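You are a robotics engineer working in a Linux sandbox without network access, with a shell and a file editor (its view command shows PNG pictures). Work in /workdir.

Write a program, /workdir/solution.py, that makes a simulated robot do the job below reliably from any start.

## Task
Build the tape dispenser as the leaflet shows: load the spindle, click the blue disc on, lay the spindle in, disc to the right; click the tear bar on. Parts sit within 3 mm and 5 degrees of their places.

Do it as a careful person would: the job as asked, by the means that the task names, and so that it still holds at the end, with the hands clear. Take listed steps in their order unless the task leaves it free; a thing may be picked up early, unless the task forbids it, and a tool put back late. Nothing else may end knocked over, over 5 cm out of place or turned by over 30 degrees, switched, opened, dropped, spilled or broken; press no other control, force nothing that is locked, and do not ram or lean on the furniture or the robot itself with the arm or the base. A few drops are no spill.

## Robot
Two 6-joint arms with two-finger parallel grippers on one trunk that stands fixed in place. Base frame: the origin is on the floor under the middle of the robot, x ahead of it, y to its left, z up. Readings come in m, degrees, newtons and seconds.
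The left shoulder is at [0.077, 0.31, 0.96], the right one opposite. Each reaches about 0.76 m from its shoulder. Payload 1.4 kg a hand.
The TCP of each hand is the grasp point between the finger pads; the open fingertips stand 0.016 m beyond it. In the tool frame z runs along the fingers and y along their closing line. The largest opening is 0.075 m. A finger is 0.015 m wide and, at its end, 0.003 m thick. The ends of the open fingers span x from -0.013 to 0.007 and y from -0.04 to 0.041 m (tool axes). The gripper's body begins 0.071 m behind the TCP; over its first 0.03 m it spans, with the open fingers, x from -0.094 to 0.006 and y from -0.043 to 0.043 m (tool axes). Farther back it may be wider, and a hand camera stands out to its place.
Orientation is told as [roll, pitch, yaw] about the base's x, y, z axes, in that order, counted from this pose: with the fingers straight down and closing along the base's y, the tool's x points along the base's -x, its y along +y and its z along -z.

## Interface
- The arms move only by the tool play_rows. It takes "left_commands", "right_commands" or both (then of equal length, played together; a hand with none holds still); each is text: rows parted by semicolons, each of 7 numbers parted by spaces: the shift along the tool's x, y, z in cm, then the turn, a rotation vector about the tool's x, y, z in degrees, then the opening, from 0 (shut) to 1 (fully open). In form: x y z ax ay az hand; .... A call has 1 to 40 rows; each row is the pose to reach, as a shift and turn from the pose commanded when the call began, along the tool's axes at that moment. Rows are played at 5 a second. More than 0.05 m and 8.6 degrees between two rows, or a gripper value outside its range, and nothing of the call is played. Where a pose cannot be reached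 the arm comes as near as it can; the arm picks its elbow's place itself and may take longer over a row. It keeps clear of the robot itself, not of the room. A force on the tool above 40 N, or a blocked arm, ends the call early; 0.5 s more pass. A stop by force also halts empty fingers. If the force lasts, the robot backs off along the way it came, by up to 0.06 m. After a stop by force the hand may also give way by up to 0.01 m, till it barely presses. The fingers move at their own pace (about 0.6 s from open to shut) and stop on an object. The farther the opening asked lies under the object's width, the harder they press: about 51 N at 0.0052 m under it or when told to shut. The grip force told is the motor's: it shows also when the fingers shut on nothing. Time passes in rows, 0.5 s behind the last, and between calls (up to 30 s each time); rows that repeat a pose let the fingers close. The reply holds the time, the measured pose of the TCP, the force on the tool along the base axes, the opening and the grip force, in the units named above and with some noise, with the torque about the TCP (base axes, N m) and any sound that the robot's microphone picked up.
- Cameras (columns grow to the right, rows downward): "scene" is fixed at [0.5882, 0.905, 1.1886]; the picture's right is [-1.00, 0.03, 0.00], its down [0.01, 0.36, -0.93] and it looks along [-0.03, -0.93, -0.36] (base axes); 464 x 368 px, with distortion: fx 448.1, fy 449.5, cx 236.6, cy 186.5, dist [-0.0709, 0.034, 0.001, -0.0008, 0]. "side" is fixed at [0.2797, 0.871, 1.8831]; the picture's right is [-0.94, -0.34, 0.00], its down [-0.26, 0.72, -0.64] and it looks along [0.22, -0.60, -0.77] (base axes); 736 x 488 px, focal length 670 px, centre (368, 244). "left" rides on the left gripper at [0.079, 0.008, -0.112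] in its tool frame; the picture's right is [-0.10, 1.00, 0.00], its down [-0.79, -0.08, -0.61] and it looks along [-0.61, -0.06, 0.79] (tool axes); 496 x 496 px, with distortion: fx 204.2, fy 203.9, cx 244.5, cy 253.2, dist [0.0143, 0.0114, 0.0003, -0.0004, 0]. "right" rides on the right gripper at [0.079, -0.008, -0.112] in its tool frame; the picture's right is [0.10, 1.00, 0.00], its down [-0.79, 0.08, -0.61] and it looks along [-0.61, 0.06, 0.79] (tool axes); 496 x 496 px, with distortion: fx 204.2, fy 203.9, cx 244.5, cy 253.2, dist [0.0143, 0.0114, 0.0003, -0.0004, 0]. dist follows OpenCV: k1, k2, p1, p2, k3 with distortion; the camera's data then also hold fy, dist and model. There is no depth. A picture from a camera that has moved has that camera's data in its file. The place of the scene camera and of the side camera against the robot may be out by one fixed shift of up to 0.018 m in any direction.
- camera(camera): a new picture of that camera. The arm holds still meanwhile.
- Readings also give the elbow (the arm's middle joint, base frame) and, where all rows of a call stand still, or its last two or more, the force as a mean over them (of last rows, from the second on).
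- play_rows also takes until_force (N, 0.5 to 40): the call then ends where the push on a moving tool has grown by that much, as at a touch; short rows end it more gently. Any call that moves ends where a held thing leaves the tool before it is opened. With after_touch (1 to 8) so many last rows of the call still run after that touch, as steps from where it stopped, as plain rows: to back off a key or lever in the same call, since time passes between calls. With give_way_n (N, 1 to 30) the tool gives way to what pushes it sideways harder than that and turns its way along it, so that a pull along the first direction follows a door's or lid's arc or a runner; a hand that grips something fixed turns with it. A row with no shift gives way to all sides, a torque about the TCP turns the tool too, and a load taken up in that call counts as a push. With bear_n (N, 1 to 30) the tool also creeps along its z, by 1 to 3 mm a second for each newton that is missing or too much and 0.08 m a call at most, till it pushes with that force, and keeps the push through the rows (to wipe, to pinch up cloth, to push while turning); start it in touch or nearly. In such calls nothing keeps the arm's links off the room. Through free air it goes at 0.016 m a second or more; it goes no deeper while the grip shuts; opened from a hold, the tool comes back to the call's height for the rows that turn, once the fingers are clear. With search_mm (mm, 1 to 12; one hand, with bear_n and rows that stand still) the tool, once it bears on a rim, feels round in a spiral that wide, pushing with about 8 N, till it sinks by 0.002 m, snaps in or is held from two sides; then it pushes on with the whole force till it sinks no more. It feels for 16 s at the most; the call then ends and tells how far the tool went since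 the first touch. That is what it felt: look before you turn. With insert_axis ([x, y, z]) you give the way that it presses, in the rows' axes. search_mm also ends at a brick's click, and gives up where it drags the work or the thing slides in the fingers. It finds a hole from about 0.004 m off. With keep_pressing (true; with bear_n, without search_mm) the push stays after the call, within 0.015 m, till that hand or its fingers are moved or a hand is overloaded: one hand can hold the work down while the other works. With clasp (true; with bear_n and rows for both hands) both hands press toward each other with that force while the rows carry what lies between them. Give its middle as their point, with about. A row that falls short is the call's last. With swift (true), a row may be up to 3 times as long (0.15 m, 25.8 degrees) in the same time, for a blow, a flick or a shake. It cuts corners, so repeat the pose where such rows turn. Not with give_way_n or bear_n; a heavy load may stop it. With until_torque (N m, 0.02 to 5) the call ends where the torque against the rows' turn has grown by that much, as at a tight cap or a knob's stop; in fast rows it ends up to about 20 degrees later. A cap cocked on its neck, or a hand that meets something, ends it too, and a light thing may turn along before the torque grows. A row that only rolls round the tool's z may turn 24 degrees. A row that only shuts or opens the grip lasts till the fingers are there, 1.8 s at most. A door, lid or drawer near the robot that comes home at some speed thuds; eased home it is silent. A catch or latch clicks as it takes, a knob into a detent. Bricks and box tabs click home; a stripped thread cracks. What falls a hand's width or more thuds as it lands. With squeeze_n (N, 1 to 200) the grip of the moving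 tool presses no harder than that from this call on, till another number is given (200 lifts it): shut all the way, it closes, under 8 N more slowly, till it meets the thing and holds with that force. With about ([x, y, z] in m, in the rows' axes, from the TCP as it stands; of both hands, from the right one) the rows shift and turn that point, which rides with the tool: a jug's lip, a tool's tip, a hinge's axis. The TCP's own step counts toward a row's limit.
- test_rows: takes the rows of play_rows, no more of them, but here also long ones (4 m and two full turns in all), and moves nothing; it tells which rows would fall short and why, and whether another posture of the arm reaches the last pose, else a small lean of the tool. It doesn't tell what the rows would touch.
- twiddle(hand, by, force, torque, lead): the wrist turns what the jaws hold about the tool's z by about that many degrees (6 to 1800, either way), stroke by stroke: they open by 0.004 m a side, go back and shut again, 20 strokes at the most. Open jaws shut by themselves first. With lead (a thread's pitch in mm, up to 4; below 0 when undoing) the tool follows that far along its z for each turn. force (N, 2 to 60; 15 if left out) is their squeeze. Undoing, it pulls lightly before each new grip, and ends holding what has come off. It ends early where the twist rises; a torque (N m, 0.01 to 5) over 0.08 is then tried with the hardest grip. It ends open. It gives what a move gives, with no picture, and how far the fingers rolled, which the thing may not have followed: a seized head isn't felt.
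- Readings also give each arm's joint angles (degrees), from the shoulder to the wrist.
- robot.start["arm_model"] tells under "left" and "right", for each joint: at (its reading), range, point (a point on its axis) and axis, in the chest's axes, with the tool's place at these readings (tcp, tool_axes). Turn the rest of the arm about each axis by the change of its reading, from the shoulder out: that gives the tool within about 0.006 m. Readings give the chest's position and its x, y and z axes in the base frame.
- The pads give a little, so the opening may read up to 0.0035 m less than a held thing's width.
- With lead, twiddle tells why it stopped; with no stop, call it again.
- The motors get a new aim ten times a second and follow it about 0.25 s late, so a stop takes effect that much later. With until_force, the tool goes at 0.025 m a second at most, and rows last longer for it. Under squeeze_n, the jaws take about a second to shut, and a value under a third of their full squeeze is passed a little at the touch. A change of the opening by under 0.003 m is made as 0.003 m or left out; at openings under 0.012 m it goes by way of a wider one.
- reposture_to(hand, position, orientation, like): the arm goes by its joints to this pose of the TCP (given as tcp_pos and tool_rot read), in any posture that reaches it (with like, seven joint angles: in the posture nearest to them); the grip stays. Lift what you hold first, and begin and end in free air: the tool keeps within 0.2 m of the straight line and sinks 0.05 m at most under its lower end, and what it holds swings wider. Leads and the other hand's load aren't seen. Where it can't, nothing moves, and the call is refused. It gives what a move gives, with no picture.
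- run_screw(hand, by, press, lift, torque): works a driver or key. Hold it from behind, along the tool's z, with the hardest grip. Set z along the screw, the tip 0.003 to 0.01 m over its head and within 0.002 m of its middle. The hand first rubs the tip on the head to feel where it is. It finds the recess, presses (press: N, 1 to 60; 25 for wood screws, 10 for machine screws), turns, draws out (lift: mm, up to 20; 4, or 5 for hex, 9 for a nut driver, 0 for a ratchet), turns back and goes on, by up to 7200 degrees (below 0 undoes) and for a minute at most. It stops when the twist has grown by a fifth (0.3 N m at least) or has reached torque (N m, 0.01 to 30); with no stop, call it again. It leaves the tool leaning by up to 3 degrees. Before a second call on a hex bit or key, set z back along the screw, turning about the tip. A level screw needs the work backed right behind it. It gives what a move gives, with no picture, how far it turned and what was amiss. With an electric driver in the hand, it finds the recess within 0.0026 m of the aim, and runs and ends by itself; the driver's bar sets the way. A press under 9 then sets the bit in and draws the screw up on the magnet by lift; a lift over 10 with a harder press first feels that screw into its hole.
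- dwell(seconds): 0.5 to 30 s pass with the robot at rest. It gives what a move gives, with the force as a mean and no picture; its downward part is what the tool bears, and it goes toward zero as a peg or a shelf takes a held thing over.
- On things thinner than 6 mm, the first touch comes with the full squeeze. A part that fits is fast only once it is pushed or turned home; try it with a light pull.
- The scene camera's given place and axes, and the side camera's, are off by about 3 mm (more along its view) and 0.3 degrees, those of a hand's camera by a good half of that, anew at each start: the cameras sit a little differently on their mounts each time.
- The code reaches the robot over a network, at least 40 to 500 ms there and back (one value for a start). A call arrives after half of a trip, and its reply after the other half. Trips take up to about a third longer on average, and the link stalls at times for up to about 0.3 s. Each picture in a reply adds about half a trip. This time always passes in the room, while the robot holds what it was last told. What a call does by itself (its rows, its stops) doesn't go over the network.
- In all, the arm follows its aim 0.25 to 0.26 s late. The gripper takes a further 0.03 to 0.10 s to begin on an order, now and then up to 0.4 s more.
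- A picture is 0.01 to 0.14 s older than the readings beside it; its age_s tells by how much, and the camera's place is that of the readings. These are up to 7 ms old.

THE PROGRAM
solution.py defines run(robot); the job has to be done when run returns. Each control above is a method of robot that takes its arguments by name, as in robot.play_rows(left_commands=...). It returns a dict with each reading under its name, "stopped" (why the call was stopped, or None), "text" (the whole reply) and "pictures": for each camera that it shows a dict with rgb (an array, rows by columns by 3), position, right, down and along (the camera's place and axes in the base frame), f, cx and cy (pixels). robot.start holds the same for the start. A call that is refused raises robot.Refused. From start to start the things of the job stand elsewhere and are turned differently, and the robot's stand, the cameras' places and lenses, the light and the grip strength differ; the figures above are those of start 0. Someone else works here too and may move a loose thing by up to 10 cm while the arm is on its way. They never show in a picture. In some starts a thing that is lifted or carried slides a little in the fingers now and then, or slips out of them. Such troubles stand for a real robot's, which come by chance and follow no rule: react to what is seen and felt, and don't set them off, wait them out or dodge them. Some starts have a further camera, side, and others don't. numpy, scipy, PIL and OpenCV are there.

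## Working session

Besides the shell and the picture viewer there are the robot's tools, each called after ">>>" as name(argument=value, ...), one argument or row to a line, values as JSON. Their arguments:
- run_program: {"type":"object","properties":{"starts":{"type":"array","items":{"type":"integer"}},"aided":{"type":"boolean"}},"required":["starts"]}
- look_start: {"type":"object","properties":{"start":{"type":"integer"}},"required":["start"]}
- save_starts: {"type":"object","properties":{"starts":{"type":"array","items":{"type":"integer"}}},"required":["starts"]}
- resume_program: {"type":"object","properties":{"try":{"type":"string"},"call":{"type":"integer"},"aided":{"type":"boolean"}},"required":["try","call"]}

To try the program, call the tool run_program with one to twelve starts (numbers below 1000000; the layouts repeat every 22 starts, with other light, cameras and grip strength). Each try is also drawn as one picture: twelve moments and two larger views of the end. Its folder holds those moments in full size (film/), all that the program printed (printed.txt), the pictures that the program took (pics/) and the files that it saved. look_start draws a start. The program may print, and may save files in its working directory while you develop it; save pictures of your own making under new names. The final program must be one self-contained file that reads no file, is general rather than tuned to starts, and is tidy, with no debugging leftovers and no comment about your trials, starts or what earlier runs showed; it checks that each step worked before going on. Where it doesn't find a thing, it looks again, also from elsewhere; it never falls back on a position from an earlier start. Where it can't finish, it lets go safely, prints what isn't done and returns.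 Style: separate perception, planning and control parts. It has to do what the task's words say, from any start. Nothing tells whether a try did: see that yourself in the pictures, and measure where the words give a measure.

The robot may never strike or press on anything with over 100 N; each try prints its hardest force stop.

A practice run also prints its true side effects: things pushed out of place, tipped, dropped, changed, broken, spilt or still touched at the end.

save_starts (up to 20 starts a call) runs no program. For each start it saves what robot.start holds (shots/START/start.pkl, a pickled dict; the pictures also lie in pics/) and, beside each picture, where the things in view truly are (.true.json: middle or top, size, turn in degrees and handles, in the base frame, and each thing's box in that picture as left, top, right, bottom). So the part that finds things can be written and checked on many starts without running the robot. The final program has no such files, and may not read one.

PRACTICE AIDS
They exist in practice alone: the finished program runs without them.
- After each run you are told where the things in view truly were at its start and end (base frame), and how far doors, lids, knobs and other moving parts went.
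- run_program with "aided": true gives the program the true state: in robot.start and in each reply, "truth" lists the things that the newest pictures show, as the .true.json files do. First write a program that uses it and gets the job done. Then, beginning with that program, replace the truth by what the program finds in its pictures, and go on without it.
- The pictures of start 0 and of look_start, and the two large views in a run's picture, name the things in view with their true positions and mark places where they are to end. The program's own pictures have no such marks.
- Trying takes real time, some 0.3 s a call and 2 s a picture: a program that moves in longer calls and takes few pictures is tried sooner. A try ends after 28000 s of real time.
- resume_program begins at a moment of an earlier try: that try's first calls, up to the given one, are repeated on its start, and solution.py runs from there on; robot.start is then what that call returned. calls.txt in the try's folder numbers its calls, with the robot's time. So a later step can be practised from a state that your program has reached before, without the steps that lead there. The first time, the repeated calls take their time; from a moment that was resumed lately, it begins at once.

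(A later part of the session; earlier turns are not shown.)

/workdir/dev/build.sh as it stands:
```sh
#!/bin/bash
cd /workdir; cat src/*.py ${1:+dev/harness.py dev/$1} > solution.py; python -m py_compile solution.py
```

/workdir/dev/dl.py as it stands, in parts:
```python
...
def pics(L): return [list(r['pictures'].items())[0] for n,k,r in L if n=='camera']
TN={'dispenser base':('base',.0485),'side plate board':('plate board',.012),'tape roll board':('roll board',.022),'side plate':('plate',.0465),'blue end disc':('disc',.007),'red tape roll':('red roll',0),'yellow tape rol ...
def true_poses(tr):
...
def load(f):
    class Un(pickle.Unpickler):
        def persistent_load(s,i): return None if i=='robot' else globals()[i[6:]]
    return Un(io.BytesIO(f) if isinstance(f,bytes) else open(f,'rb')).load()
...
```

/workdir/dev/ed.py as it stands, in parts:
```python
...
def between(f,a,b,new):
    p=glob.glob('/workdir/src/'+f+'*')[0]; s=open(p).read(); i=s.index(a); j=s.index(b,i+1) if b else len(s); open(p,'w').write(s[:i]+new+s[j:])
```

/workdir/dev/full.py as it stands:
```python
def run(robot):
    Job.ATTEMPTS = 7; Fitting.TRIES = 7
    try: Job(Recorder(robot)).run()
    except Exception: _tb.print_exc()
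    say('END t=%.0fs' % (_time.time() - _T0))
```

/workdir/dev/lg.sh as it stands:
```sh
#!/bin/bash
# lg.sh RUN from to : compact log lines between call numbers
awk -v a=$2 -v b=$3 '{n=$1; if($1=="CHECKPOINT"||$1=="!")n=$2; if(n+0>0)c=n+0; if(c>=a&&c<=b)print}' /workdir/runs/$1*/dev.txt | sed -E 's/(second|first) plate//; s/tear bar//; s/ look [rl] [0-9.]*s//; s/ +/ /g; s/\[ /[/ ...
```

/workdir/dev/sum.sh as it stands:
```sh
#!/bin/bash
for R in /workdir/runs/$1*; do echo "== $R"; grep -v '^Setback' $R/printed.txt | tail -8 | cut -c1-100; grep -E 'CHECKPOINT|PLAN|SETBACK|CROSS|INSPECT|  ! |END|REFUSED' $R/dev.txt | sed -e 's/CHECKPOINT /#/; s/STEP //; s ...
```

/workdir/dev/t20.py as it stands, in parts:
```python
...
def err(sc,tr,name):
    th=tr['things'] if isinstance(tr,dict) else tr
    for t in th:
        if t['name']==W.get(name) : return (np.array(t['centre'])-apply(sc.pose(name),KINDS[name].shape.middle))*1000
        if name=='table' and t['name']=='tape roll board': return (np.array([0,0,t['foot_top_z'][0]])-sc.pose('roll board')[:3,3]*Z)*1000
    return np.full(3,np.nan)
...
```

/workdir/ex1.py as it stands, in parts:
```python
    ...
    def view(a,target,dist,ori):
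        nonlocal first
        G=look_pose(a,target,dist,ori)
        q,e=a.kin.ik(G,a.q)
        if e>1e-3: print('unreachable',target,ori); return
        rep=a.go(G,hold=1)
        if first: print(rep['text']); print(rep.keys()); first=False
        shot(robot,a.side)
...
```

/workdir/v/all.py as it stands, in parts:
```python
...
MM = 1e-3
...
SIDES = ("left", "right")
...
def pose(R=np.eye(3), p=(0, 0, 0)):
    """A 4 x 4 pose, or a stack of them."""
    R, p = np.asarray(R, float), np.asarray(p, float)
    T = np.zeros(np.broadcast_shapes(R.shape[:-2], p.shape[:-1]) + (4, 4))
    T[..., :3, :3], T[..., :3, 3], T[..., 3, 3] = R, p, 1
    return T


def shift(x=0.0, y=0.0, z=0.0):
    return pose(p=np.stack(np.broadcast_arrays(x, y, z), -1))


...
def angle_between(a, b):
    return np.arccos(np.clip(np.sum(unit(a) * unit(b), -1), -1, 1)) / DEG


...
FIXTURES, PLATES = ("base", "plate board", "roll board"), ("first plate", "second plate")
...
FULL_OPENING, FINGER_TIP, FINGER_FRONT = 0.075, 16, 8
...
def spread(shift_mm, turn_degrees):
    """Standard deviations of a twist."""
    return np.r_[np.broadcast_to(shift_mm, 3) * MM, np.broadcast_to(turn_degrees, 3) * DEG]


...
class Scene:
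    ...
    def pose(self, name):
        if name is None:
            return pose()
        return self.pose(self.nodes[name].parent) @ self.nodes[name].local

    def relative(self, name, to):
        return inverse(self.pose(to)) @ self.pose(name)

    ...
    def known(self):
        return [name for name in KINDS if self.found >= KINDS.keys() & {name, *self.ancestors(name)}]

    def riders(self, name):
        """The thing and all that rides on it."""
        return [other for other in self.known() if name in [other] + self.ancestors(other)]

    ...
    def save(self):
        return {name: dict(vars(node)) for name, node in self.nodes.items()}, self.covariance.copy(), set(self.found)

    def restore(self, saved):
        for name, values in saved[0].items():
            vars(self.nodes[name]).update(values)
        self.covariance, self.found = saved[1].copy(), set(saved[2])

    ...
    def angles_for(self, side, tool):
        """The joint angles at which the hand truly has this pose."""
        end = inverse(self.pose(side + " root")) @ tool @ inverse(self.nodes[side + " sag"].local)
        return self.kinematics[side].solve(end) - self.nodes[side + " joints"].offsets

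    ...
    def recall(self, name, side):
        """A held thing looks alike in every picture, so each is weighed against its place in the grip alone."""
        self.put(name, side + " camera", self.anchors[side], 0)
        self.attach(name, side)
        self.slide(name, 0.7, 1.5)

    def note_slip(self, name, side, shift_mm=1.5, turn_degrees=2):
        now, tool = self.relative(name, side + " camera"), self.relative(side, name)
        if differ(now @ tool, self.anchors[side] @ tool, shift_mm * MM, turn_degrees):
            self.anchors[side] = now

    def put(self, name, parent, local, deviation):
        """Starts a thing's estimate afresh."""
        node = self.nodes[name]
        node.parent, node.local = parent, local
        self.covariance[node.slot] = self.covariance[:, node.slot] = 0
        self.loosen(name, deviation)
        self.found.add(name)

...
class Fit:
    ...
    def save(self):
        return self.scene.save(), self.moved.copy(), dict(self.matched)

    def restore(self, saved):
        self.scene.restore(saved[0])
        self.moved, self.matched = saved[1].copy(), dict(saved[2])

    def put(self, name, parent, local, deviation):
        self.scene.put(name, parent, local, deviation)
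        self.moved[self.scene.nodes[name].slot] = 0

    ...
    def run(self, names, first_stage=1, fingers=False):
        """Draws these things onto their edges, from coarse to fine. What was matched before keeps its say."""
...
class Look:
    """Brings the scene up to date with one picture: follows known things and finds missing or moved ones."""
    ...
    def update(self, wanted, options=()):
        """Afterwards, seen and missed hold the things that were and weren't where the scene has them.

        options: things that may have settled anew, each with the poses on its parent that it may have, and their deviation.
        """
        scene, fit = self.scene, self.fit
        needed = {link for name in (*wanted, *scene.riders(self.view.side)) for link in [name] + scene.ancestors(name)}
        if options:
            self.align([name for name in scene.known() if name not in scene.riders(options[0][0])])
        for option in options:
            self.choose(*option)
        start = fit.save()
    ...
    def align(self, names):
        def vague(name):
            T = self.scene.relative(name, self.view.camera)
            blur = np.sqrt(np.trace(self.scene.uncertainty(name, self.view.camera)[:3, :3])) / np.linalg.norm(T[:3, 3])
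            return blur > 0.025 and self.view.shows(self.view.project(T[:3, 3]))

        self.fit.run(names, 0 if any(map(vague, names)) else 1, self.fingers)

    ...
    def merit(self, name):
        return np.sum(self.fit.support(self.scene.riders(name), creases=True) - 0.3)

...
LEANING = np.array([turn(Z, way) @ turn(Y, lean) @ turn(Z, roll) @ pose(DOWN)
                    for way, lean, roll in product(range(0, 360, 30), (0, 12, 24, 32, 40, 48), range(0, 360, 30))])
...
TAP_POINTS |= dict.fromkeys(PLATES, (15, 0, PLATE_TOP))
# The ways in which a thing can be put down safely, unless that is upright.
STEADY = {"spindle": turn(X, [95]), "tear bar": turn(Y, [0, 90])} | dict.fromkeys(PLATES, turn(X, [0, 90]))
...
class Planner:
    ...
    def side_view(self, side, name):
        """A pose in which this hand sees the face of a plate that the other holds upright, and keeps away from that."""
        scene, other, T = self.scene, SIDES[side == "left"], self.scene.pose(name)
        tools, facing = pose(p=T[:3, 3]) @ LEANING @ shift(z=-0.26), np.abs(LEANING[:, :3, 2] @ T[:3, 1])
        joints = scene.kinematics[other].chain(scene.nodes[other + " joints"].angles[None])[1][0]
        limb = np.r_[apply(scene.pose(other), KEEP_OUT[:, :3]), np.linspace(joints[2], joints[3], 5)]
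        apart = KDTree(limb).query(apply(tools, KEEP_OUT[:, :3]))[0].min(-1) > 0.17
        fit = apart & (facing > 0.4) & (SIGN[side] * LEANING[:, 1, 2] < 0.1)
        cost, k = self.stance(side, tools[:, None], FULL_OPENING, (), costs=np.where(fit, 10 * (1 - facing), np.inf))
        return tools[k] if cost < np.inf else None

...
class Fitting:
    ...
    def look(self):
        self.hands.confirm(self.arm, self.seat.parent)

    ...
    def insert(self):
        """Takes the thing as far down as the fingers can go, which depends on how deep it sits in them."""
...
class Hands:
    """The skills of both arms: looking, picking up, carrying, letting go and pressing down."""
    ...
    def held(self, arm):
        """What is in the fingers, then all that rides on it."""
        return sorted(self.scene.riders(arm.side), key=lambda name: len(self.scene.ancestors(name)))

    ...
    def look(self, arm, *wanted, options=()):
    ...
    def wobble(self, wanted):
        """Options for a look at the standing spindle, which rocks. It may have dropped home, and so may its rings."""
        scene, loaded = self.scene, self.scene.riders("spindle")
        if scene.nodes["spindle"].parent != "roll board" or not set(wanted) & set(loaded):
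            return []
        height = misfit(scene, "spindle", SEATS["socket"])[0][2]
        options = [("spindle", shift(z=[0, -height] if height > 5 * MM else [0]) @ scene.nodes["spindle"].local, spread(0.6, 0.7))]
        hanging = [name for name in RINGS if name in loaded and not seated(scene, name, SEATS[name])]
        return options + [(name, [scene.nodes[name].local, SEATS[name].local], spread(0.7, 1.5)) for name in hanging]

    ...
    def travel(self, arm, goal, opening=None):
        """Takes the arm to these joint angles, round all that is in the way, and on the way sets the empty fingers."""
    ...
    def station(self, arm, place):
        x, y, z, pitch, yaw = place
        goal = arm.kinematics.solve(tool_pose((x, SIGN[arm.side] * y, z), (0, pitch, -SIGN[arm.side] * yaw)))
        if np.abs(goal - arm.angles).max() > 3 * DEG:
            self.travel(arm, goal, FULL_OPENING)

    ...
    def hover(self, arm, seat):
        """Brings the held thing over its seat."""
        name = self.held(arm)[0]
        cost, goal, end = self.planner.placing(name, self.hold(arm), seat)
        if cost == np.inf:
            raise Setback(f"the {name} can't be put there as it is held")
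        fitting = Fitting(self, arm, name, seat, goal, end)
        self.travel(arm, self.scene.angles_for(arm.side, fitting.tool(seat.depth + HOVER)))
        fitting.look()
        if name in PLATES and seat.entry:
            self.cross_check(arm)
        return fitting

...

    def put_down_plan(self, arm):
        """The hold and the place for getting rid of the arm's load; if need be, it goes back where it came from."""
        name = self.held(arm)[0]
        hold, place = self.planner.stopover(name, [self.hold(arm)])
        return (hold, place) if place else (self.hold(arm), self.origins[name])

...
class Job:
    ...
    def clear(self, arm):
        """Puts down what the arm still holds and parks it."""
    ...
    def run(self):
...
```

View /workdir/v/a.png

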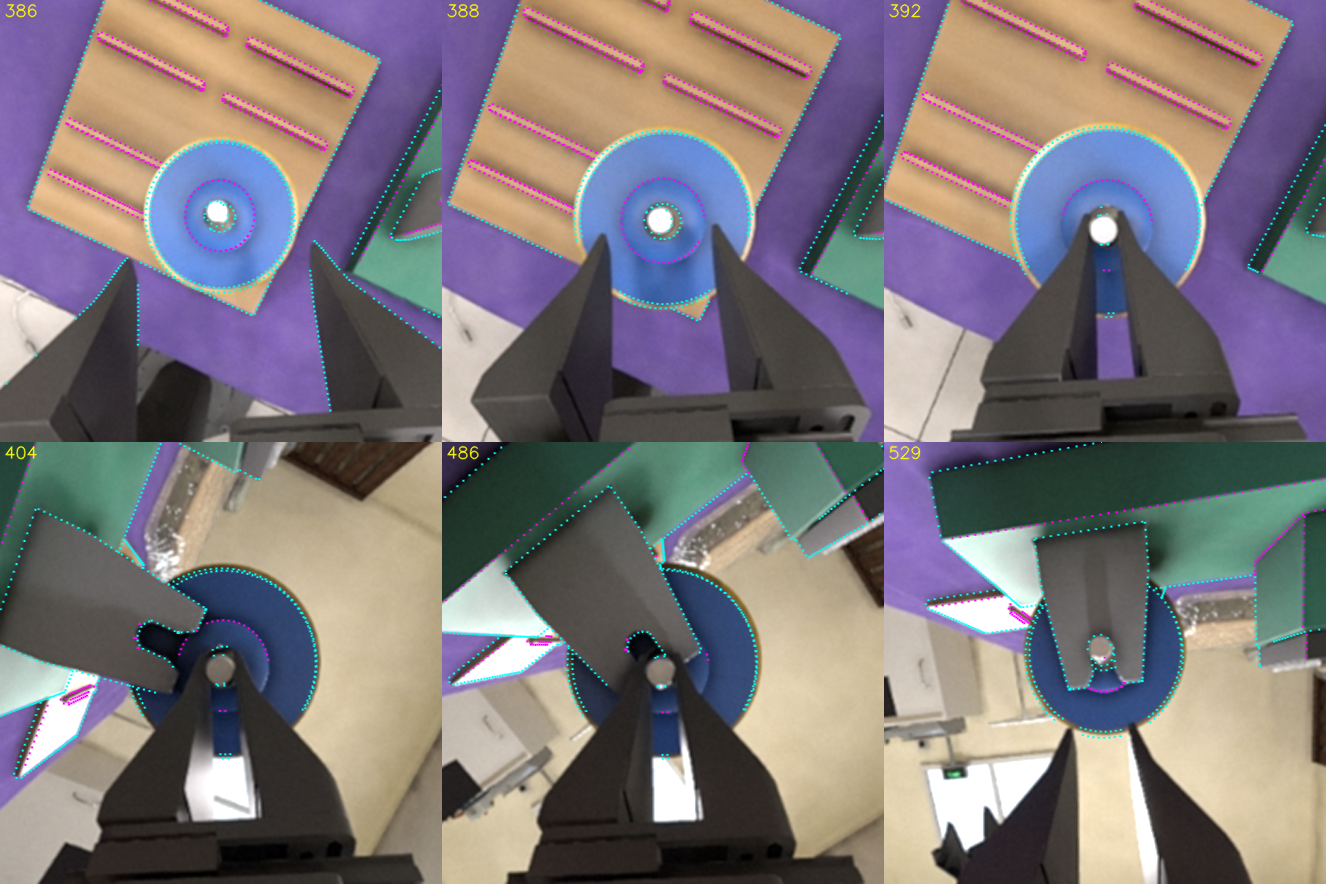

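```bash
cd /workdir/dev && export OMP_NUM_THREADS=1 OPENBLAS_NUM_THREADS=1; cat > t21.py <<'EOF'
from dl import *
from multiprocessing import Pool
rec=[]
def choose(self, name, poses, deviation):
    scene, fit, rated = self.scene, self.fit, []
    before = fit.save()
    for T in poses:
        fit.restore(before); fit.put(name, scene.nodes[name].parent, T, deviation); fit.run(scene.riders(name))
        rated.append((self.merit(name), fit.save()))
    if name=='spindle' and len(poses)==2: rec.append((rated[0][0],rated[1][0],angle_between(scene.relative(self.view.camera,'spindle')[:3,3]-0.07*Z,Z)))
    fit.restore(max(rated, key=lambda item: item[0])[1])
Look.choose=choose
def one(f):
    b,p,side,wanted,sc,tr=load(f); sc=load(b)
    if 'spindle' not in sc.found: return
    H=Hands.__new__(Hands); H.scene=sc; opts=H.wobble(wanted)
    if not opts or len(opts[0][1])<2: return
    th=tr['things'] if isinstance(tr,dict) else tr
    sp=[t for t in th if t['name']=='tape spindle']
    if not sp: return
    rec.clear(); L=Look(sc,p,side); L.align([n for n in sc.known() if n not in sc.riders('spindle')]); L.choose(*opts[0])
    return f[-26:-4].replace('/looks',''),round(sp[0]['foot_top_z'][0]*1000),*np.round(rec[0],1)
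fs=sorted(glob.glob('/workdir/runs/041*/looks/*.pkl'))
with Pool(2) as P: r=[x for x in P.map(one,fs,8) if x]
up=[x for x in r if x[1]>763]; dn=[x for x in r if x[1]<=763]
print(len(up),len(dn))
print('still up, closest:'); [print(x) for x in sorted(up,key=lambda x:x[2]/max(x[3],1))[:8]]
print('dropped:'); [print(x) for x in dn[:12]]
EOF
time python t21.py 2>&1 | sed 's/np.float64//g'
```

```text
161 2
still up, closest:
('/041_start84/226', 767, (82.1), (89.7), (37.5))
('/041_start74/386', 767, (53.4), (57.1), (5.0))
('/041_start48/210', 767, (182.0), (180.5), (43.7))
('/041_start84/258', 767, (158.6), (155.2), (47.6))
('/041_start84/255', 767, (166.2), (161.3), (42.9))
('/041_start83/236', 767, (181.0), (174.7), (44.2))
('/041_start48/228', 767, (186.3), (179.8), (51.1))
('/041_start84/286', 767, (172.2), (164.4), (59.7))
dropped:
('/041_start65/252', 758, (93.1), (145.1), (46.2))
('/041_start84/265', 763, (-54.6), (-86.9), (53.6))
real	0m23.121s
user	0m40.870s
sys	0m2.728s
```

```bash
cd /workdir && cat > /tmp/e.py <<'EOF'
import sys; sys.path.insert(0,"/workdir/dev"); from ed import *
sub('e', '''    def choose(self, name, poses, deviation):
        scene, fit, rated = self.scene, self.fit, []
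        before = fit.save()
        for T in poses:
            fit.restore(before)
            fit.put(name, scene.nodes[name].parent, T, deviation)
            fit.run(scene.riders(name))
            rated.append((self.merit(name), fit.save()))
''', '''    def choose(self, name, poses, deviation, favour=1.0):
        """Tries the thing at each of these poses and keeps the one that fits best; the first may be favoured."""
        scene, fit, rated = self.scene, self.fit, []
        before = fit.save()
        for T in poses:
            fit.restore(before)
            fit.put(name, scene.nodes[name].parent, T, deviation)
            fit.run(scene.riders(name))
            rated.append((self.merit(name) * (1 if rated else favour), fit.save()))
''')
sub('e', "options: things that may have settled anew, each with the poses on its parent that it may have, and their deviation.", "options: things that may have settled anew, each with the poses on its parent to choose from.")
sub('h', '''        options = [("spindle", shift(z=[0, -height] if height > 5 * MM else [0]) @ scene.nodes["spindle"].local, spread(0.6, 0.7))]
''', '''        poses = shift(z=[0, -height] if height > 5 * MM else [0]) @ scene.nodes["spindle"].local
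        options = [("spindle", poses, spread(0.6, 0.7), 1.2)]
''')
between('h', "        if name in PLATES and seat.entry:", "    def put_down_plan", '''        if name in BLIND_SLIDES and seat.entry:
            self.cross_check(arm)
        return fitting

    def cross_check(self, arm):
        """The other hand looks from the side whether the held thing has slid in a way that its own camera can't see."""
        scene, name, other = self.scene, self.held(arm)[0], self.arms[SIDES[arm.side == "left"]]
        if not self.held(other) and (tool := self.planner.side_view(other.side, name)) is not None:
            self.travel(other, scene.angles_for(other.side, tool), FULL_OPENING)
            slid = scene.nodes[name].local @ shift(z=np.array([0, -8, -16]) * MM)
            if name not in self.look(other, options=[(name, slid, BLIND_SLIDES[name])]).missed:
                scene.note_slip(name, arm.side, 2.5, 3)
            scene.recall(name, arm.side)
            self.station(other, self.PARK)

''')
sub('f', '''        """A pose in which this hand sees the face of a plate that the other holds upright, and keeps away from that."""
        scene, other, T = self.scene, SIDES[side == "left"], self.scene.pose(name)
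        tools, facing = pose(p=T[:3, 3]) @ LEANING @ shift(z=-0.26), np.abs(LEANING[:, :3, 2] @ T[:3, 1])
''', '''        """A pose in which this hand sees the face of a plate or the flank of the spindle, well away from the holding arm."""
        scene, other, T = self.scene, SIDES[side == "left"], self.scene.pose(name)
        tools, sight = pose(p=T[:3, 3]) @ LEANING @ shift(z=-0.26), np.abs(LEANING[:, :3, 2] @ T[:3, :3])
        facing = sight[:, 1] if name in PLATES else 1 - sight[:, 2]
''')
sub('f', '''# The ways in which a thing can be put down safely''', '''# How a held thing may have slid unnoticed: the hand's camera sees a plate edge-on and the spindle end-on.
BLIND_SLIDES = {"spindle": spread((1, 1, 4), 1)} | dict.fromkeys(PLATES, spread((4, 0.3, 4), (0.2, 4, 0.3)))
# The ways in which a thing can be put down safely''')
EOF
python /tmp/e.py; dev/sum.sh 041_start64 150 | tail -6;  dev/lg.sh 041_start64 352 456 120 | grep -v '^ *[0-9]* base' | awk 'NR<=26 || NR>54' | head -50
```

```text
#260 notches #0 | spindle right 5.0 p40w12  | I spindle [1.1 0.9 -1.9] 0 | 
#291 ridge #0 | tear bar right 17.4 p120w70 via table [395.1 -468.4 9. ] | I tear bar [-2.2 -4.7 -0.2] 4 | 
#324 ridge #1 | tear bar right 9.9 p70w70 via table [425. -460. 0.] | I tear bar [-0.5 0.8 -3. ] 4 | 
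#352 ridge #2 | tear bar right 6.2 p0w70  | SETBACK the tear bar doesn't go in | 
#425 ridge #3 | tear bar right 2.9 p0w70  |  ! 446 {'heard': 'snap'} | END | 

352 72/0.61 te [-7. 5.9 2.9] low 750 tilt 0/4
INSPECT [-0.5 0.8 -3. ] 4
CHECKPOINT 352 STEP ridge #2 t=1171s
PLAN right cost 6.2 pitch 0 w 70 
354 72/0.50 te [-5.2 4.6 3. ] low 750 tilt 0/3
356 88/0.78 te [-4.9 4.5 2.6] low 750 tilt 0/2
360 72/0.79 te [-4.5 5. 3.6] low 750 tilt 0/2
362 72/0.48 te [-4.7 4.4 2.8] low 798 tilt 0/2
366 seen off [1. -1.1 35.5] rot [-0.1 -1.1 -0.2] F [-1.8 -0.7 0.6]
368 seen off [0.8 -5.1 13.2] rot [9.7 -0.6 -0.1] F [-0.8 0. 1.6]
369 go 7.2 off [1. -4.3 6.3] rot [9.9 0. 0.1] F [-3.3 -1.1 0.5]
370 go 1.5 off [0.2 -4.3 7.2] rot [10. 0.1 0.1] F [1. -0.9 10.2]
371 seen off [0.9 -4.7 6.3] rot [9.9 0.4 0. ] F [1. -0.9 10.2]
372 go 9.3 off [0. -4.4 8.8] rot [10.1 0.1 -0.1] F [3.7 0.8 -1.4]
374 seen off [0.2 -4.5 9.5] rot [10. 0.2 -0.2] F [-1.1 -0.5 -1.7]
375 go 3.5 off [-1.7 -4.5 8.3] rot [9.8 0.2 -0.1] F [4.7 0.9 10.6]
376 seen off [-1.7 -4.3 7.1] rot [9.9 0.2 0.1] F [4.7 0.9 10.6]
377 go 1.5 off [-1.6 -3.7 7.9] rot [9.9 0.2 0.1] F [0.6 -1.1 11. ]
378 seen off [-1.8 -4.3 7. ] rot [9.8 -0. -0.1] F [0.6 -1.1 11. ]
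379 go 10.0 off [-0.8 -4.1 9.1] rot [10. 0. -0.] F [0. 0.3 -2.6]
382 seen off [1.4 -3.7 11.3] rot [10.2 -0.4 -0.1] F [-2.7 -1.1 -0.2]
384 seen off [-0.4 -4.5 9.9] rot [10.1 0.3 0.4] F [0.6 0. 0.1]
385 go 3.9 off [-0.8 -4.5 6.9] rot [9.9 0.3 0.3] F [-1.3 -0.9 4.5]
386 seen off [-1.3 -4.3 6.6] rot [9.9 0.3 0.4] F [-1.3 -0.9 4.5]
387 go 1.5 off [-1.3 -4.3 7.2] rot [9.9 0.4 0.2] F [-2.4 -1.9 8.2]
388 seen off [-1.3 -4.3 6.5] rot [9.9 0.5 0.2] F [-2.4 -1.9 8.2]
CHECKPOINT 425 STEP ridge #3 t=1379s
PLAN right cost 2.9 pitch 0 w 70 
427 seen off [-1.7 0.6 34.2] rot [-0.1 -0.4 0.3] F [-0.7 -1. 1.3]
430 seen off [-1.1 5.1 13. ] rot [-9.9 4.8 -0.1] F [2.9 1.6 -0.3]
432 seen off [-1.6 3.9 12.9] rot [-10.1 1.4 0. ] F [4.5 2.4 -0.5]
435 seen off [-0.3 5.7 13.1] rot [-9.7 0.2 -0.2] F [-4.5 -2.5 -0.8]
436 go 7.1 off [0.9 3.9 8. ] rot [-9.9 -0.1 -0.1] F [-0.5 0.3 1.8]
437 go 2.0 off [0.5 3.9 2.3] rot [-10. 0. 0.] F [0.1 -0.3 1.8]
438 seen off [0.3 3.9 2.9] rot [-10. 0.5 0.1] F [0.1 -0.3 1.8]
439 go 1.9 off [1. -0.8 2.3] rot [-10.4 0. -0.2] F [3.4 4.8 -0.7]
440 go 1.5 off [1.2 -0.8 1.4] rot [-6.7 0.2 -0.3] F [4. 3.5 -0.6]
441 go 1.5 off [1. -0.9 1.2] rot [-3.3 -0.1 -0.3] F [4. 3.3 -0.4]
442 go 1.5 off [1.2 -0.6 1.4] rot [-0.2 -0.2 -0.2] F [4. 3.5 0. ]
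443 seen off [1.3 -0.2 1.6] rot [-0.4 -2.7 -0.3] F [4. 3.5 0. ]
444 move r at [375.1 -144.1 861.9] miss [-1. -0.2 -1.6 0.1 0.1 0.1] F [-0.7 0.7 9.9] w 69.3
445 move r at [375.2 -144.1 862. ] miss [-1.7 -0.3 -1.6 -0.1 0.2 0.1] F [-1.9 -0.3 11.8] w 69.3
 ! 446 {'heard': 'snap'}
446 move r at [375.2 -144.1 862.2] miss [-2.4 -0.4 -1.8 0. 0.2 0.1] F [0.8 0.8 17.1] w 69.3
452 
455 
END t=1491s
```

```bash
cd /workdir && cat > dev/sb.sh <<'EOF'
#!/bin/bash
# sb.sh RUN : setbacks and notable slips per start
for R in /workdir/runs/$1*; do echo "== ${R##*/} $(tail -1 $R/printed.txt | cut -c1-60) $(grep END $R/dev.txt)"; grep -E 'CHECKPOINT|SETBACK|CROSS|REFUSED' $R/dev.txt | sed -e 's/CHECKPOINT /#/; s/STEP //; s/ t=[0-9]*s//; s/  */ /g; s/\[ /[/; s/ (the readings.*//; s/; the commanded.*//' | awk '/^#/{c=$0; next} /^CROSS/{x=$2; sub(/\[/,"",x); if (x*x+$4*$4>4) print "   " c " " $0; next} {print "   " c " " $0}' | cut -c1-130; done
EOF
chmod +x dev/sb.sh; dev/build.sh full.py
```

```text
(no output)
```

>>> run_program(
  starts=[44,49,51,53,76,55,56,80,81,85,96,89],
  aided=true,
)

```text
start 44: the program ran to its end; ended at 671 s after 373 calls; force stops 0; side effects: none; picture: runs/042_start44/film.png
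truly, at the start (base frame, m): dispenser base middle [0.514, -0.053, 0.798], turned -92.0 degrees; side plate middle [0.535, -0.192, 0.804], turned -90.0 degrees; side plate middle [0.535, -0.248, 0.804], turned -90.0 degrees; tape spindle middle [0.441, 0.104, 0.827], turned 88.0 degrees; red tape roll middle [0.433, 0.326, 0.773], turned -178.0 degrees; yellow tape roll middle [0.575, 0.317, 0.774], turned -59.0 degrees; spacer ring middle [0.565, 0.15, 0.771], turned -90.0 degrees; blue end disc middle [0.445, -0.22, 0.773], turned -90.0 degrees; tear bar middle [0.37, -0.22, 0.765], turned -90.0 degrees; tape roll board middle [0.5, 0.21, 0.772], turned -90.0 degrees; side plate board middle [0.465, -0.22, 0.762], turned -90.0 degrees
truly, at the end (base frame, m): dispenser base middle [0.514, -0.053, 0.798], turned -92.0 degrees; side plate middle [0.547, -0.102, 0.808], turned -92.0 degrees; side plate middle [0.551, -0.006, 0.808], turned -92.0 degrees; tape spindle middle [0.55, -0.054, 0.837], turned -2.0 degrees; red tape roll middle [0.55, -0.037, 0.837], turned -2.0 degrees; yellow tape roll middle [0.549, -0.071, 0.837], turned 178.0 degrees; spacer ring middle [0.55, -0.054, 0.837], turned 178.0 degrees; blue end disc middle [0.548, -0.091, 0.837], turned 178.0 degrees; tear bar middle [0.426, -0.05, 0.846], turned -92.0 degrees; side plate board middle [0.465, -0.22, 0.762], turned -90.0 degrees; tape roll board middle [0.5, 0.21, 0.772], turned -90.0 degrees
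Setback: the left arm stopped: stopped in row 8 (left hand): the held thing left the tool; the commanded pose is now the measured one
The tape dispenser is built.

start 49: the program ran to its end; ended at 578 s after 279 calls; force stops 0; side effects: none; picture: runs/042_start49/film.png
truly, at the start (base frame, m): dispenser base middle [0.46, -0.032, 0.798], turned 108.0 degrees; side plate middle [0.485, -0.192, 0.804], turned -90.0 degrees; side plate middle [0.485, -0.248, 0.804], turned -90.0 degrees; tape spindle middle [0.39, 0.15, 0.827], turned -90.0 degrees; red tape roll middle [0.386, 0.327, 0.772], turned 14.0 degrees; yellow tape roll middle [0.516, 0.342, 0.772], turned -177.0 degrees; spacer ring middle [0.515, 0.15, 0.771], turned -90.0 degrees; blue end disc middle [0.395, -0.22, 0.773], turned -90.0 degrees; tear bar middle [0.322, -0.199, 0.765], turned 97.0 degrees; tape roll board middle [0.45, 0.21, 0.772], turned -90.0 degrees; side plate board middle [0.415, -0.22, 0.762], turned -90.0 degrees
truly, at the end (base frame, m): dispenser base middle [0.46, -0.032, 0.798], turned 108.0 degrees; side plate middle [0.411, 0.003, 0.808], turned -71.0 degrees; side plate middle [0.442, -0.089, 0.808], turned -72.0 degrees; tape spindle middle [0.426, -0.042, 0.837], turned 19.0 degrees; red tape roll middle [0.432, -0.059, 0.837], turned 19.0 degrees; yellow tape roll middle [0.421, -0.026, 0.837], turned -161.0 degrees; spacer ring middle [0.426, -0.043, 0.837], turned 19.0 degrees; blue end disc middle [0.414, -0.008, 0.837], turned 19.0 degrees; tear bar middle [0.543, -0.004, 0.846], turned 109.0 degrees; side plate board middle [0.415, -0.22, 0.762], turned -90.0 degrees; tape roll board middle [0.45, 0.21, 0.772], turned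 -90.0 degrees
The tape dispenser is built.

start 51: the program ran to its end; ended at 803 s after 314 calls; force stops 0; side effects: none; picture: runs/042_start51/film.png
truly, at the start (base frame, m): dispenser base middle [0.484, -0.054, 0.798], turned -94.0 degrees; side plate middle [0.485, -0.242, 0.804], turned -90.0 degrees; side plate middle [0.485, -0.298, 0.804], turned -90.0 degrees; tape spindle middle [0.39, 0.1, 0.827], turned -90.0 degrees; red tape roll middle [0.349, 0.226, 0.775], turned -27.0 degrees; yellow tape roll middle [0.526, 0.284, 0.773], turned 114.0 degrees; spacer ring middle [0.515, 0.1, 0.771], turned -90.0 degrees; blue end disc middle [0.393, -0.228, 0.773], turned -4.0 degrees; tear bar middle [0.286, -0.253, 0.764], turned 15.0 degrees; side plate board middle [0.415, -0.27, 0.762], turned -90.0 degrees; tape roll board middle [0.45, 0.16, 0.772], turned -90.0 degrees
truly, at the end (base frame, m): dispenser base middle [0.484, -0.054, 0.798], turned -94.0 degrees; side plate middle [0.515, -0.105, 0.809], turned -94.0 degrees; side plate middle [0.522, -0.007, 0.808], turned -94.0 degrees; tape spindle middle [0.518, -0.057, 0.838], turned 176.0 degrees; red tape roll middle [0.52, -0.04, 0.837], turned 176.0 degrees; yellow tape roll middle [0.518, -0.074, 0.837], turned -4.0 degrees; spacer ring middle [0.519, -0.057, 0.837], turned 176.0 degrees; blue end disc middle [0.516, -0.094, 0.838], turned 176.0 degrees; tear bar middle [0.285, -0.25, 0.785], turned -169.0 degrees; side plate board middle [0.415, -0.27, 0.762], turned -90.0 degrees
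Setback: the fingers didn't close on the tear bar
Setback: the right arm doesn't get there
Setback: the right arm doesn't get there
Setback: the right arm doesn't get there
Setback: the right arm doesn't get there
Setback: the right arm doesn't get there
Setback: the right arm doesn't get there
Setback: the right arm doesn't get there
Setback: the right arm doesn't get there
Not done: click the tear bar on

start 53: the program ran to its end; ended at 727 s after 351 calls; force stops 0; side effects: none; picture: runs/042_start53/film.png
truly, at the start (base frame, m): dispenser base middle [0.501, 0.002, 0.798], turned -89.0 degrees; side plate middle [0.485, -0.142, 0.804], turned -90.0 degrees; side plate middle [0.485, -0.198, 0.804], turned -90.0 degrees; tape spindle middle [0.316, 0.14, 0.819], turned -2.0 degrees; red tape roll middle [0.403, 0.3, 0.777], turned 4.0 degrees; yellow tape roll middle [0.515, 0.32, 0.778], turned -90.0 degrees; spacer ring middle [0.515, 0.2, 0.771], turned -90.0 degrees; blue end disc middle [0.395, -0.17, 0.773], turned -90.0 degrees; tear bar middle [0.304, -0.267, 0.759], turned -18.0 degrees; side plate board middle [0.415, -0.17, 0.762], turned -90.0 degrees; tape roll board middle [0.45, 0.26, 0.772], turned -90.0 degrees
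truly, at the end (base frame, m): dispenser base middle [0.501, 0.002, 0.798], turned -89.0 degrees; side plate middle [0.537, -0.045, 0.808], turned -89.0 degrees; side plate middle [0.535, 0.052, 0.808], turned -89.0 degrees; tape spindle middle [0.536, 0.003, 0.837], turned 1.0 degrees; red tape roll middle [0.536, 0.02, 0.837], turned -179.0 degrees; yellow tape roll middle [0.537, -0.014, 0.837], turned -179.0 degrees; spacer ring middle [0.536, 0.003, 0.837], turned -179.0 degrees; blue end disc middle [0.537, -0.034, 0.837], turned -179.0 degrees; tear bar middle [0.413, 0.001, 0.846], turned 90.0 degrees; tape roll board middle [0.45, 0.26, 0.772], turned -90.0 degrees; side plate board middle [0.419, -0.163, 0.762], turned -93.0 degrees
Setback: the fingers didn't close on the tear bar
Setback: the tear bar has moved
The tape dispenser is built.

start 76: the program ran to its end; ended at 695 s after 349 calls; force stops 0; side effects: none; picture: runs/042_start76/film.png
truly, at the start (base frame, m): dispenser base middle [0.44, -0.03, 0.798], turned -90.0 degrees; side plate middle [0.435, -0.192, 0.804], turned -90.0 degrees; side plate middle [0.435, -0.248, 0.804], turned -90.0 degrees; tape spindle middle [0.296, 0.099, 0.827], turned 86.0 degrees; red tape roll middle [0.295, 0.227, 0.774], turned 92.0 degrees; yellow tape roll middle [0.463, 0.366, 0.767], turned 20.0 degrees; spacer ring middle [0.465, 0.15, 0.771], turned -90.0 degrees; blue end disc middle [0.345, -0.248, 0.773], turned 176.0 degrees; tear bar middle [0.344, -0.15, 0.765], turned 72.0 degrees; tape roll board middle [0.4, 0.21, 0.772], turned -90.0 degrees; side plate board middle [0.365, -0.22, 0.762], turned -90.0 degrees
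truly, at the end (base frame, m): dispenser base middle [0.44, -0.03, 0.798], turned -90.0 degrees; side plate middle [0.475, -0.079, 0.808], turned -90.0 degrees; side plate middle [0.475, 0.018, 0.808], turned -90.0 degrees; tape spindle middle [0.475, -0.03, 0.837], turned 0.0 degrees; red tape roll middle [0.475, -0.013, 0.837], turned 180.0 degrees; yellow tape roll middle [0.475, -0.047, 0.837], turned 180.0 degrees; spacer ring middle [0.475, -0.03, 0.837], turned 180.0 degrees; blue end disc middle [0.475, -0.067, 0.837], turned 0.0 degrees; tear bar middle [0.352, -0.03, 0.846], turned 90.0 degrees; tape roll board middle [0.4, 0.21, 0.772], turned -90.0 degrees; side plate board middle [0.365, -0.22, 0.762], turned -90.0 degrees
Setback: the left arm stopped: stopped in row 5 (left hand): the held thing left the tool; the commanded pose is now the measured one
The tape dispenser is built.

start 55: the program ran to its end; ended at 533 s after 294 calls; force stops 0; side effects: none; picture: runs/042_start55/film.png
truly, at the start (base frame, m): dispenser base middle [0.469, -0.09, 0.798], turned -86.0 degrees; side plate middle [0.485, -0.242, 0.804], turned -90.0 degrees; side plate middle [0.485, -0.298, 0.804], turned -90.0 degrees; tape spindle middle [0.391, 0.107, 0.827], turned -92.0 degrees; red tape roll middle [0.339, 0.271, 0.771], turned -163.0 degrees; yellow tape roll middle [0.539, 0.263, 0.776], turned 77.0 degrees; spacer ring middle [0.516, 0.103, 0.771], turned -92.0 degrees; blue end disc middle [0.395, -0.27, 0.773], turned -90.0 degrees; tear bar middle [0.289, -0.292, 0.764], turned 148.0 degrees; side plate board middle [0.415, -0.27, 0.762], turned -90.0 degrees; tape roll board middle [0.453, 0.165, 0.772], turned -92.0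 degrees
truly, at the end (base frame, m): dispenser base middle [0.469, -0.09, 0.798], turned -86.0 degrees; side plate middle [0.507, -0.136, 0.808], turned -86.0 degrees; side plate middle [0.501, -0.039, 0.808], turned -86.0 degrees; tape spindle middle [0.504, -0.089, 0.838], turned -176.0 degrees; red tape roll middle [0.503, -0.072, 0.837], turned 4.0 degrees; yellow tape roll middle [0.505, -0.106, 0.837], turned -176.0 degrees; spacer ring middle [0.504, -0.089, 0.837], turned -176.0 degrees; blue end disc middle [0.507, -0.125, 0.837], turned -176.0 degrees; tear bar middle [0.381, -0.096, 0.846], turned 94.0 degrees; side plate board middle [0.415, -0.27, 0.762], turned -90.0 degrees
The tape dispenser is built.

start 56: the program ran to its end; ended at 709 s after 356 calls; force stops 0; side effects: none; picture: runs/042_start56/film.png
truly, at the start (base frame, m): dispenser base middle [0.474, 0.025, 0.798], turned 78.0 degrees; side plate middle [0.552, -0.136, 0.804], turned -91.0 degrees; side plate middle [0.55, -0.192, 0.804], turned -91.0 degrees; tape spindle middle [0.433, 0.199, 0.827], turned -89.0 degrees; red tape roll middle [0.391, 0.317, 0.776], turned -106.0 degrees; yellow tape roll middle [0.573, 0.381, 0.774], turned -4.0 degrees; spacer ring middle [0.558, 0.202, 0.771], turned -89.0 degrees; blue end disc middle [0.461, -0.162, 0.773], turned -91.0 degrees; tear bar middle [0.392, -0.245, 0.764], turned -92.0 degrees; side plate board middle [0.481, -0.162, 0.762], turned -91.0 degrees; tape roll board middle [0.492, 0.26, 0.772], turned -89.0 degrees
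truly, at the end (base frame, m): dispenser base middle [0.474, 0.025, 0.798], turned 78.0 degrees; side plate middle [0.449, 0.08, 0.808], turned -102.0 degrees; side plate middle [0.429, -0.015, 0.808], turned -102.0 degrees; tape spindle middle [0.44, 0.033, 0.837], turned -12.0 degrees; red tape roll middle [0.436, 0.016, 0.837], turned -12.0 degrees; yellow tape roll middle [0.443, 0.049, 0.837], turned -12.0 degrees; spacer ring middle [0.439, 0.033, 0.837], turned -12.0 degrees; blue end disc middle [0.447, 0.069, 0.837], turned -12.0 degrees; tear bar middle [0.56, 0.007, 0.846], turned -102.0 degrees; tape roll board middle [0.492, 0.26, 0.772], turned -89.0 degrees
Setback: the tear bar has moved
The tape dispenser is built.

start 80: the program ran to its end; ended at 817 s after 386 calls; force stops 0; side effects: none; picture: runs/042_start80/film.png
truly, at the start (base frame, m): dispenser base middle [0.452, -0.024, 0.798], turned -83.0 degrees; side plate middle [0.485, -0.192, 0.804], turned -90.0 degrees; side plate middle [0.485, -0.248, 0.804], turned -90.0 degrees; tape spindle middle [0.39, 0.15, 0.827], turned -90.0 degrees; red tape roll middle [0.359, 0.317, 0.771], turned 44.0 degrees; yellow tape roll middle [0.512, 0.34, 0.772], turned -163.0 degrees; spacer ring middle [0.515, 0.15, 0.771], turned -90.0 degrees; blue end disc middle [0.378, -0.283, 0.768], turned -7.0 degrees; tear bar middle [0.325, -0.178, 0.765], turned -94.0 degrees; side plate board middle [0.415, -0.22, 0.762], turned -90.0 degrees; tape roll board middle [0.45, 0.21, 0.772], turned -90.0 degrees
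truly, at the end (base frame, m): dispenser base middle [0.452, -0.024, 0.798], turned -83.0 degrees; side plate middle [0.493, -0.067, 0.808], turned -83.0 degrees; side plate middle [0.481, 0.029, 0.808], turned -83.0 degrees; tape spindle middle [0.39, 0.15, 0.827], turned -89.0 degrees; red tape roll middle [0.39, 0.149, 0.81], turned 24.0 degrees; yellow tape roll middle [0.39, 0.15, 0.844], turned -170.0 degrees; spacer ring middle [0.39, 0.15, 0.827], turned -122.0 degrees; blue end disc middle [0.39, 0.15, 0.864], turned 77.0 degrees; tear bar middle [0.325, -0.178, 0.765], turned -94.0 degrees; side plate board middle [0.415, -0.22, 0.762], turned -90.0 degrees; tape roll board middle [0.45, 0.21, 0.772], turned -90.0 degrees
Setback: the right arm stopped: stopped in row 7 (right hand): the held thing left the tool; the commanded pose is now the measured one
Setback: can't see the spindle
Setback: can't see the spindle
Setback: can't see the spindle
Setback: can't see the spindle
Setback: can't see the spindle
Setback: can't see the spindle
Not done: lay the spindle in, disc to the right; click the tear bar on

start 81: the program ran to its end; ended at 945 s after 424 calls; force stops 4, the hardest at 44 N; side effects: none; picture: runs/042_start81/film.png
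truly, at the start (base frame, m): dispenser base middle [0.457, -0.067, 0.798], turned 95.0 degrees; side plate middle [0.478, -0.236, 0.804], turned -89.0 degrees; side plate middle [0.479, -0.292, 0.804], turned -89.0 degrees; tape spindle middle [0.336, 0.085, 0.827], turned -113.0 degrees; red tape roll middle [0.305, 0.239, 0.768], turned -147.0 degrees; yellow tape roll middle [0.471, 0.251, 0.774], turned 173.0 degrees; spacer ring middle [0.509, 0.099, 0.771], turned -92.0 degrees; blue end disc middle [0.388, -0.266, 0.773], turned -89.0 degrees; tear bar middle [0.302, -0.347, 0.765], turned 78.0 degrees; tape roll board middle [0.446, 0.161, 0.772], turned -92.0 degrees; side plate board middle [0.408, -0.265, 0.762], turned -89.0 degrees
truly, at the end (base frame, m): dispenser base middle [0.457, -0.067, 0.798], turned 96.0 degrees; side plate middle [0.418, -0.022, 0.808], turned -84.0 degrees; side plate middle [0.427, -0.118, 0.808], turned -84.0 degrees; tape spindle middle [0.423, -0.07, 0.837], turned 5.0 degrees; red tape roll middle [0.424, -0.087, 0.837], turned 5.0 degrees; yellow tape roll middle [0.421, -0.054, 0.837], turned 5.0 degrees; spacer ring middle [0.423, -0.071, 0.837], turned 5.0 degrees; blue end disc middle [0.419, -0.034, 0.837], turned -175.0 degrees; tear bar middle [0.544, -0.058, 0.846], turned -84.0 degrees; side plate board middle [0.409, -0.265, 0.762], turned -89.0 degrees
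Setback: the right arm stopped: stopped in row 4 (right hand): the force on the tool passed its limit at 42 N (the readings are from after the stop); the commanded pose is now the measured one
Setback: the right arm stopped: stopped in row 3 (right hand): the force on the tool passed its limit at 44 N (the readings are from after the stop); the commanded pose is now the measured one
Setback: the right arm stopped: stopped in row 3 (right hand): the force on the tool passed its limit at 42 N (the readings are from after the stop); the commanded pose is now the measured one
The tape dispenser is built.

start 85: the program ran to its end; ended at 599 s after 284 calls; force stops 0; side effects: none; picture: runs/042_start85/film.png
truly, at the start (base frame, m): dispenser base middle [0.475, -0.131, 0.798], turned -90.0 degrees; side plate middle [0.435, -0.292, 0.804], turned -90.0 degrees; side plate middle [0.435, -0.348, 0.804], turned -90.0 degrees; tape spindle middle [0.311, 0.054, 0.827], turned -92.0 degrees; red tape roll middle [0.309, 0.262, 0.771], turned 20.0 degrees; yellow tape roll middle [0.441, 0.169, 0.778], turned -92.0 degrees; spacer ring middle [0.436, 0.049, 0.771], turned -92.0 degrees; blue end disc middle [0.345, -0.32, 0.773], turned -90.0 degrees; tear bar middle [0.236, -0.319, 0.764], turned 145.0 degrees; side plate board middle [0.365, -0.32, 0.762], turned -90.0 degrees; tape roll board middle [0.373, 0.111, 0.772], turned -92.0 degrees
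truly, at the end (base frame, m): dispenser base middle [0.475, -0.131, 0.798], turned -90.0 degrees; side plate middle [0.51, -0.081, 0.809], turned -90.0 degrees; side plate middle [0.51, -0.179, 0.808], turned -90.0 degrees; tape spindle middle [0.511, -0.131, 0.838], turned -180.0 degrees; red tape roll middle [0.511, -0.114, 0.837], turned -180.0 degrees; yellow tape roll middle [0.511, -0.148, 0.837], turned -180.0 degrees; spacer ring middle [0.511, -0.131, 0.837], turned -180.0 degrees; blue end disc middle [0.511, -0.168, 0.838], turned -180.0 degrees; tear bar middle [0.236, -0.319, 0.764], turned 145.0 degrees; side plate board middle [0.365, -0.32, 0.762], turned -90.0 degrees
Setback: found no way to take the tear bar
Setback: found no way to take the tear bar
Setback: found no way to take the tear bar
Setback: found no way to take the tear bar
Setback: found no way to take the tear bar
Setback: found no way to take the tear bar
Setback: found no way to take the tear bar
Not done: click the tear bar on

start 96: the program ran to its end; ended at 943 s after 498 calls; force stops 0; side effects: none; picture: runs/042_start96/film.png
truly, at the start (base frame, m): dispenser base middle [0.555, -0.135, 0.798], turned 90.0 degrees; side plate middle [0.535, -0.292, 0.804], turned -90.0 degrees; side plate middle [0.535, -0.348, 0.804], turned -90.0 degrees; tape spindle middle [0.367, 0.007, 0.819], turned 53.0 degrees; red tape roll middle [0.415, 0.197, 0.775], turned -5.0 degrees; yellow tape roll middle [0.582, 0.227, 0.774], turned 97.0 degrees; spacer ring middle [0.565, 0.05, 0.771], turned -90.0 degrees; blue end disc middle [0.445, -0.32, 0.773], turned -90.0 degrees; tear bar middle [0.359, -0.415, 0.759], turned -171.0 degrees; side plate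 board middle [0.465, -0.32, 0.762], turned -90.0 degrees; tape roll board middle [0.5, 0.11, 0.772], turned -90.0 degrees
truly, at the end (base frame, m): dispenser base middle [0.553, -0.136, 0.798], turned 89.0 degrees; side plate middle [0.518, -0.184, 0.808], turned -91.0 degrees; side plate middle [0.519, -0.087, 0.808], turned -91.0 degrees; tape spindle middle [0.519, -0.135, 0.837], turned 0.0 degrees; red tape roll middle [0.519, -0.152, 0.837], turned 0.0 degrees; yellow tape roll middle [0.519, -0.118, 0.837], turned 0.0 degrees; spacer ring middle [0.518, -0.135, 0.837], turned 0.0 degrees; blue end disc middle [0.519, -0.098, 0.837], turned 0.0 degrees; tear bar middle [0.641, -0.137, 0.846], turned -91.0 degrees; side plate board middle [0.465, -0.32, 0.762], turned -90.0 degrees
truly, parts that move: perfume bottle trigger turns from 0 (shut) to 16 (open) degrees: -0 at the start, -0 to -0 on the way, -0 at the end
Setback: the tear bar doesn't go in
Setback: the tear bar doesn't go in
The tape dispenser is built.

start 89: the program ran to its end; ended at 841 s after 410 calls; force stops 0; side effects: none; picture: runs/042_start89/film.png
truly, at the start (base frame, m): dispenser base middle [0.532, 0.041, 0.798], turned 86.0 degrees; side plate middle [0.485, -0.142, 0.804], turned -90.0 degrees; side plate middle [0.485, -0.198, 0.804], turned -90.0 degrees; tape spindle middle [0.327, 0.158, 0.827], turned -8.0 degrees; red tape roll middle [0.301, 0.324, 0.768], turned 173.0 degrees; yellow tape roll middle [0.471, 0.353, 0.774], turned -166.0 degrees; spacer ring middle [0.498, 0.199, 0.771], turned -94.0 degrees; blue end disc middle [0.395, -0.17, 0.773], turned -90.0 degrees; tear bar middle [0.302, -0.148, 0.765], turned -118.0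 degrees; tape roll board middle [0.437, 0.263, 0.772], turned -94.0 degrees; side plate board middle [0.415, -0.17, 0.762], turned -90.0 degrees
truly, at the end (base frame, m): dispenser base middle [0.532, 0.041, 0.798], turned 86.0 degrees; side plate middle [0.501, 0.092, 0.808], turned -95.0 degrees; side plate middle [0.493, -0.005, 0.808], turned -95.0 degrees; tape spindle middle [0.498, 0.045, 0.837], turned 175.0 degrees; red tape roll middle [0.496, 0.027, 0.837], turned 175.0 degrees; yellow tape roll middle [0.499, 0.061, 0.837], turned -5.0 degrees; spacer ring middle [0.498, 0.044, 0.837], turned -5.0 degrees; blue end disc middle [0.501, 0.081, 0.837], turned -5.0 degrees; tear bar middle [0.62, 0.034, 0.846], turned -94.0 degrees; tape roll board middle [0.438, 0.263, 0.772], turned -94.0 degrees
Setback: the left arm stopped: stopped in row 8 (left hand): the held thing left the tool; the commanded pose is now the measured one
Setback: the yellow roll has moved
The tape dispenser is built.
```

```bash
cd /workdir; dev/sb.sh 042; grep -c CROSS runs/042*/dev.txt | sed 's/.*start//; s/\/dev.txt//' | tr '\n' ' '
```

```text
== 042_start44 The tape dispenser is built. END t=1278s
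   #202 yellow roll #0 SETBACK the left arm stopped: stopped in row 8 (left hand): the held thing left the tool
== 042_start49 The tape dispenser is built. END t=1031s
== 042_start51 Not done: click the tear bar on END t=1338s
   #212 notches #0 CROSS [-0.1 0.1 2.7 -1.4 -0.4 -0. ]
   #246 ridge #0 SETBACK the fingers didn't close on the tear bar
   #261 ridge #1 SETBACK the right arm doesn't get there
   #268 ridge #2 SETBACK the right arm doesn't get there
   #277 ridge #3 SETBACK the right arm doesn't get there
   #286 ridge #4 SETBACK the right arm doesn't get there
   #295 ridge #5 SETBACK the right arm doesn't get there
   #303 ridge #6 SETBACK the right arm doesn't get there
   #303 ridge #6 SETBACK the right arm doesn't get there
   #303 ridge #6 SETBACK the right arm doesn't get there
== 042_start53 The tape dispenser is built. END t=1343s
   #93 right slot #0 CROSS [-4.5 -0.2 -1.8 -0.1 -0.1 0.1]
   #236 notches #0 CROSS [2.7 2.3 1. 0.3 0.4 0.1]
   #280 ridge #0 SETBACK the fingers didn't close on the tear bar
   #293 ridge #1 SETBACK the tear bar has moved
== 042_start55 The tape dispenser is built. END t=1054s
   #216 notches #0 CROSS [2.3 3.1 0.8 -0.2 -0.3 -0. ]
== 042_start56 The tape dispenser is built. END t=1356s
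   #219 notches #0 CROSS [-0.4 -0.5 2.2 0.9 0.6 -0. ]
   #251 ridge #0 SETBACK the tear bar has moved
== 042_start76 The tape dispenser is built. END t=1308s
   #139 red roll #0 SETBACK the left arm stopped: stopped in row 5 (left hand): the held thing left the tool
   #267 notches #0 CROSS [1.8 2.9 2.7 -0.1 -0.5 0.1]
== 042_start80 Not done: lay the spindle in, disc to the right; click the t END t=1239s
   #217 notches #0 SETBACK the right arm stopped: stopped in row 7 (right hand): the held thing left the tool
   #227 notches #1 SETBACK can't see the spindle
   #255 notches #2 SETBACK can't see the spindle
   #281 notches #3 SETBACK can't see the spindle
   #307 notches #4 SETBACK can't see the spindle
   #333 notches #5 SETBACK can't see the spindle
   #359 notches #6 SETBACK can't see the spindle
== 042_start81 The tape dispenser is built. END t=1887s
   #249 notches #0 CROSS [1.2 0.6 3.3 0.3 -0.2 0.1]
   #293 ridge #0 SETBACK the right arm stopped: stopped in row 4 (right hand): the force on the tool passed its limit at 42 N
   #334 ridge #1 SETBACK the right arm stopped: stopped in row 3 (right hand): the force on the tool passed its limit at 44 N
   #359 ridge #2 SETBACK the right arm stopped: stopped in row 3 (right hand): the force on the tool passed its limit at 42 N
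== 042_start85 Not done: click the tear bar on END t=1201s
   #56 right slot #0 CROSS [6.2 -0.5 -21.3 -0.3 -6.7 0.3]
   #252 ridge #0 SETBACK found no way to take the tear bar
   #258 ridge #1 SETBACK found no way to take the tear bar
   #262 ridge #2 SETBACK found no way to take the tear bar
   #266 ridge #3 SETBACK found no way to take the tear bar
   #270 ridge #4 SETBACK found no way to take the tear bar
   #274 ridge #5 SETBACK found no way to take the tear bar
   #279 ridge #6 SETBACK found no way to take the tear bar
== 042_start89 The tape dispenser is built. END t=1483s
   #202 yellow roll #0 SETBACK the left arm stopped: stopped in row 8 (left hand): the held thing left the tool
   #221 yellow roll #2 SETBACK the yellow roll has moved
== 042_start96 The tape dispenser is built. END t=1769s
   #259 notches #0 SETBACK the tear bar doesn't go in
   #337 notches #1 SETBACK the tear bar doesn't go in
44:3 49:3 51:3 53:3 55:3 56:3 76:3 80:2 81:3 85:3 89:3 96:3 
```

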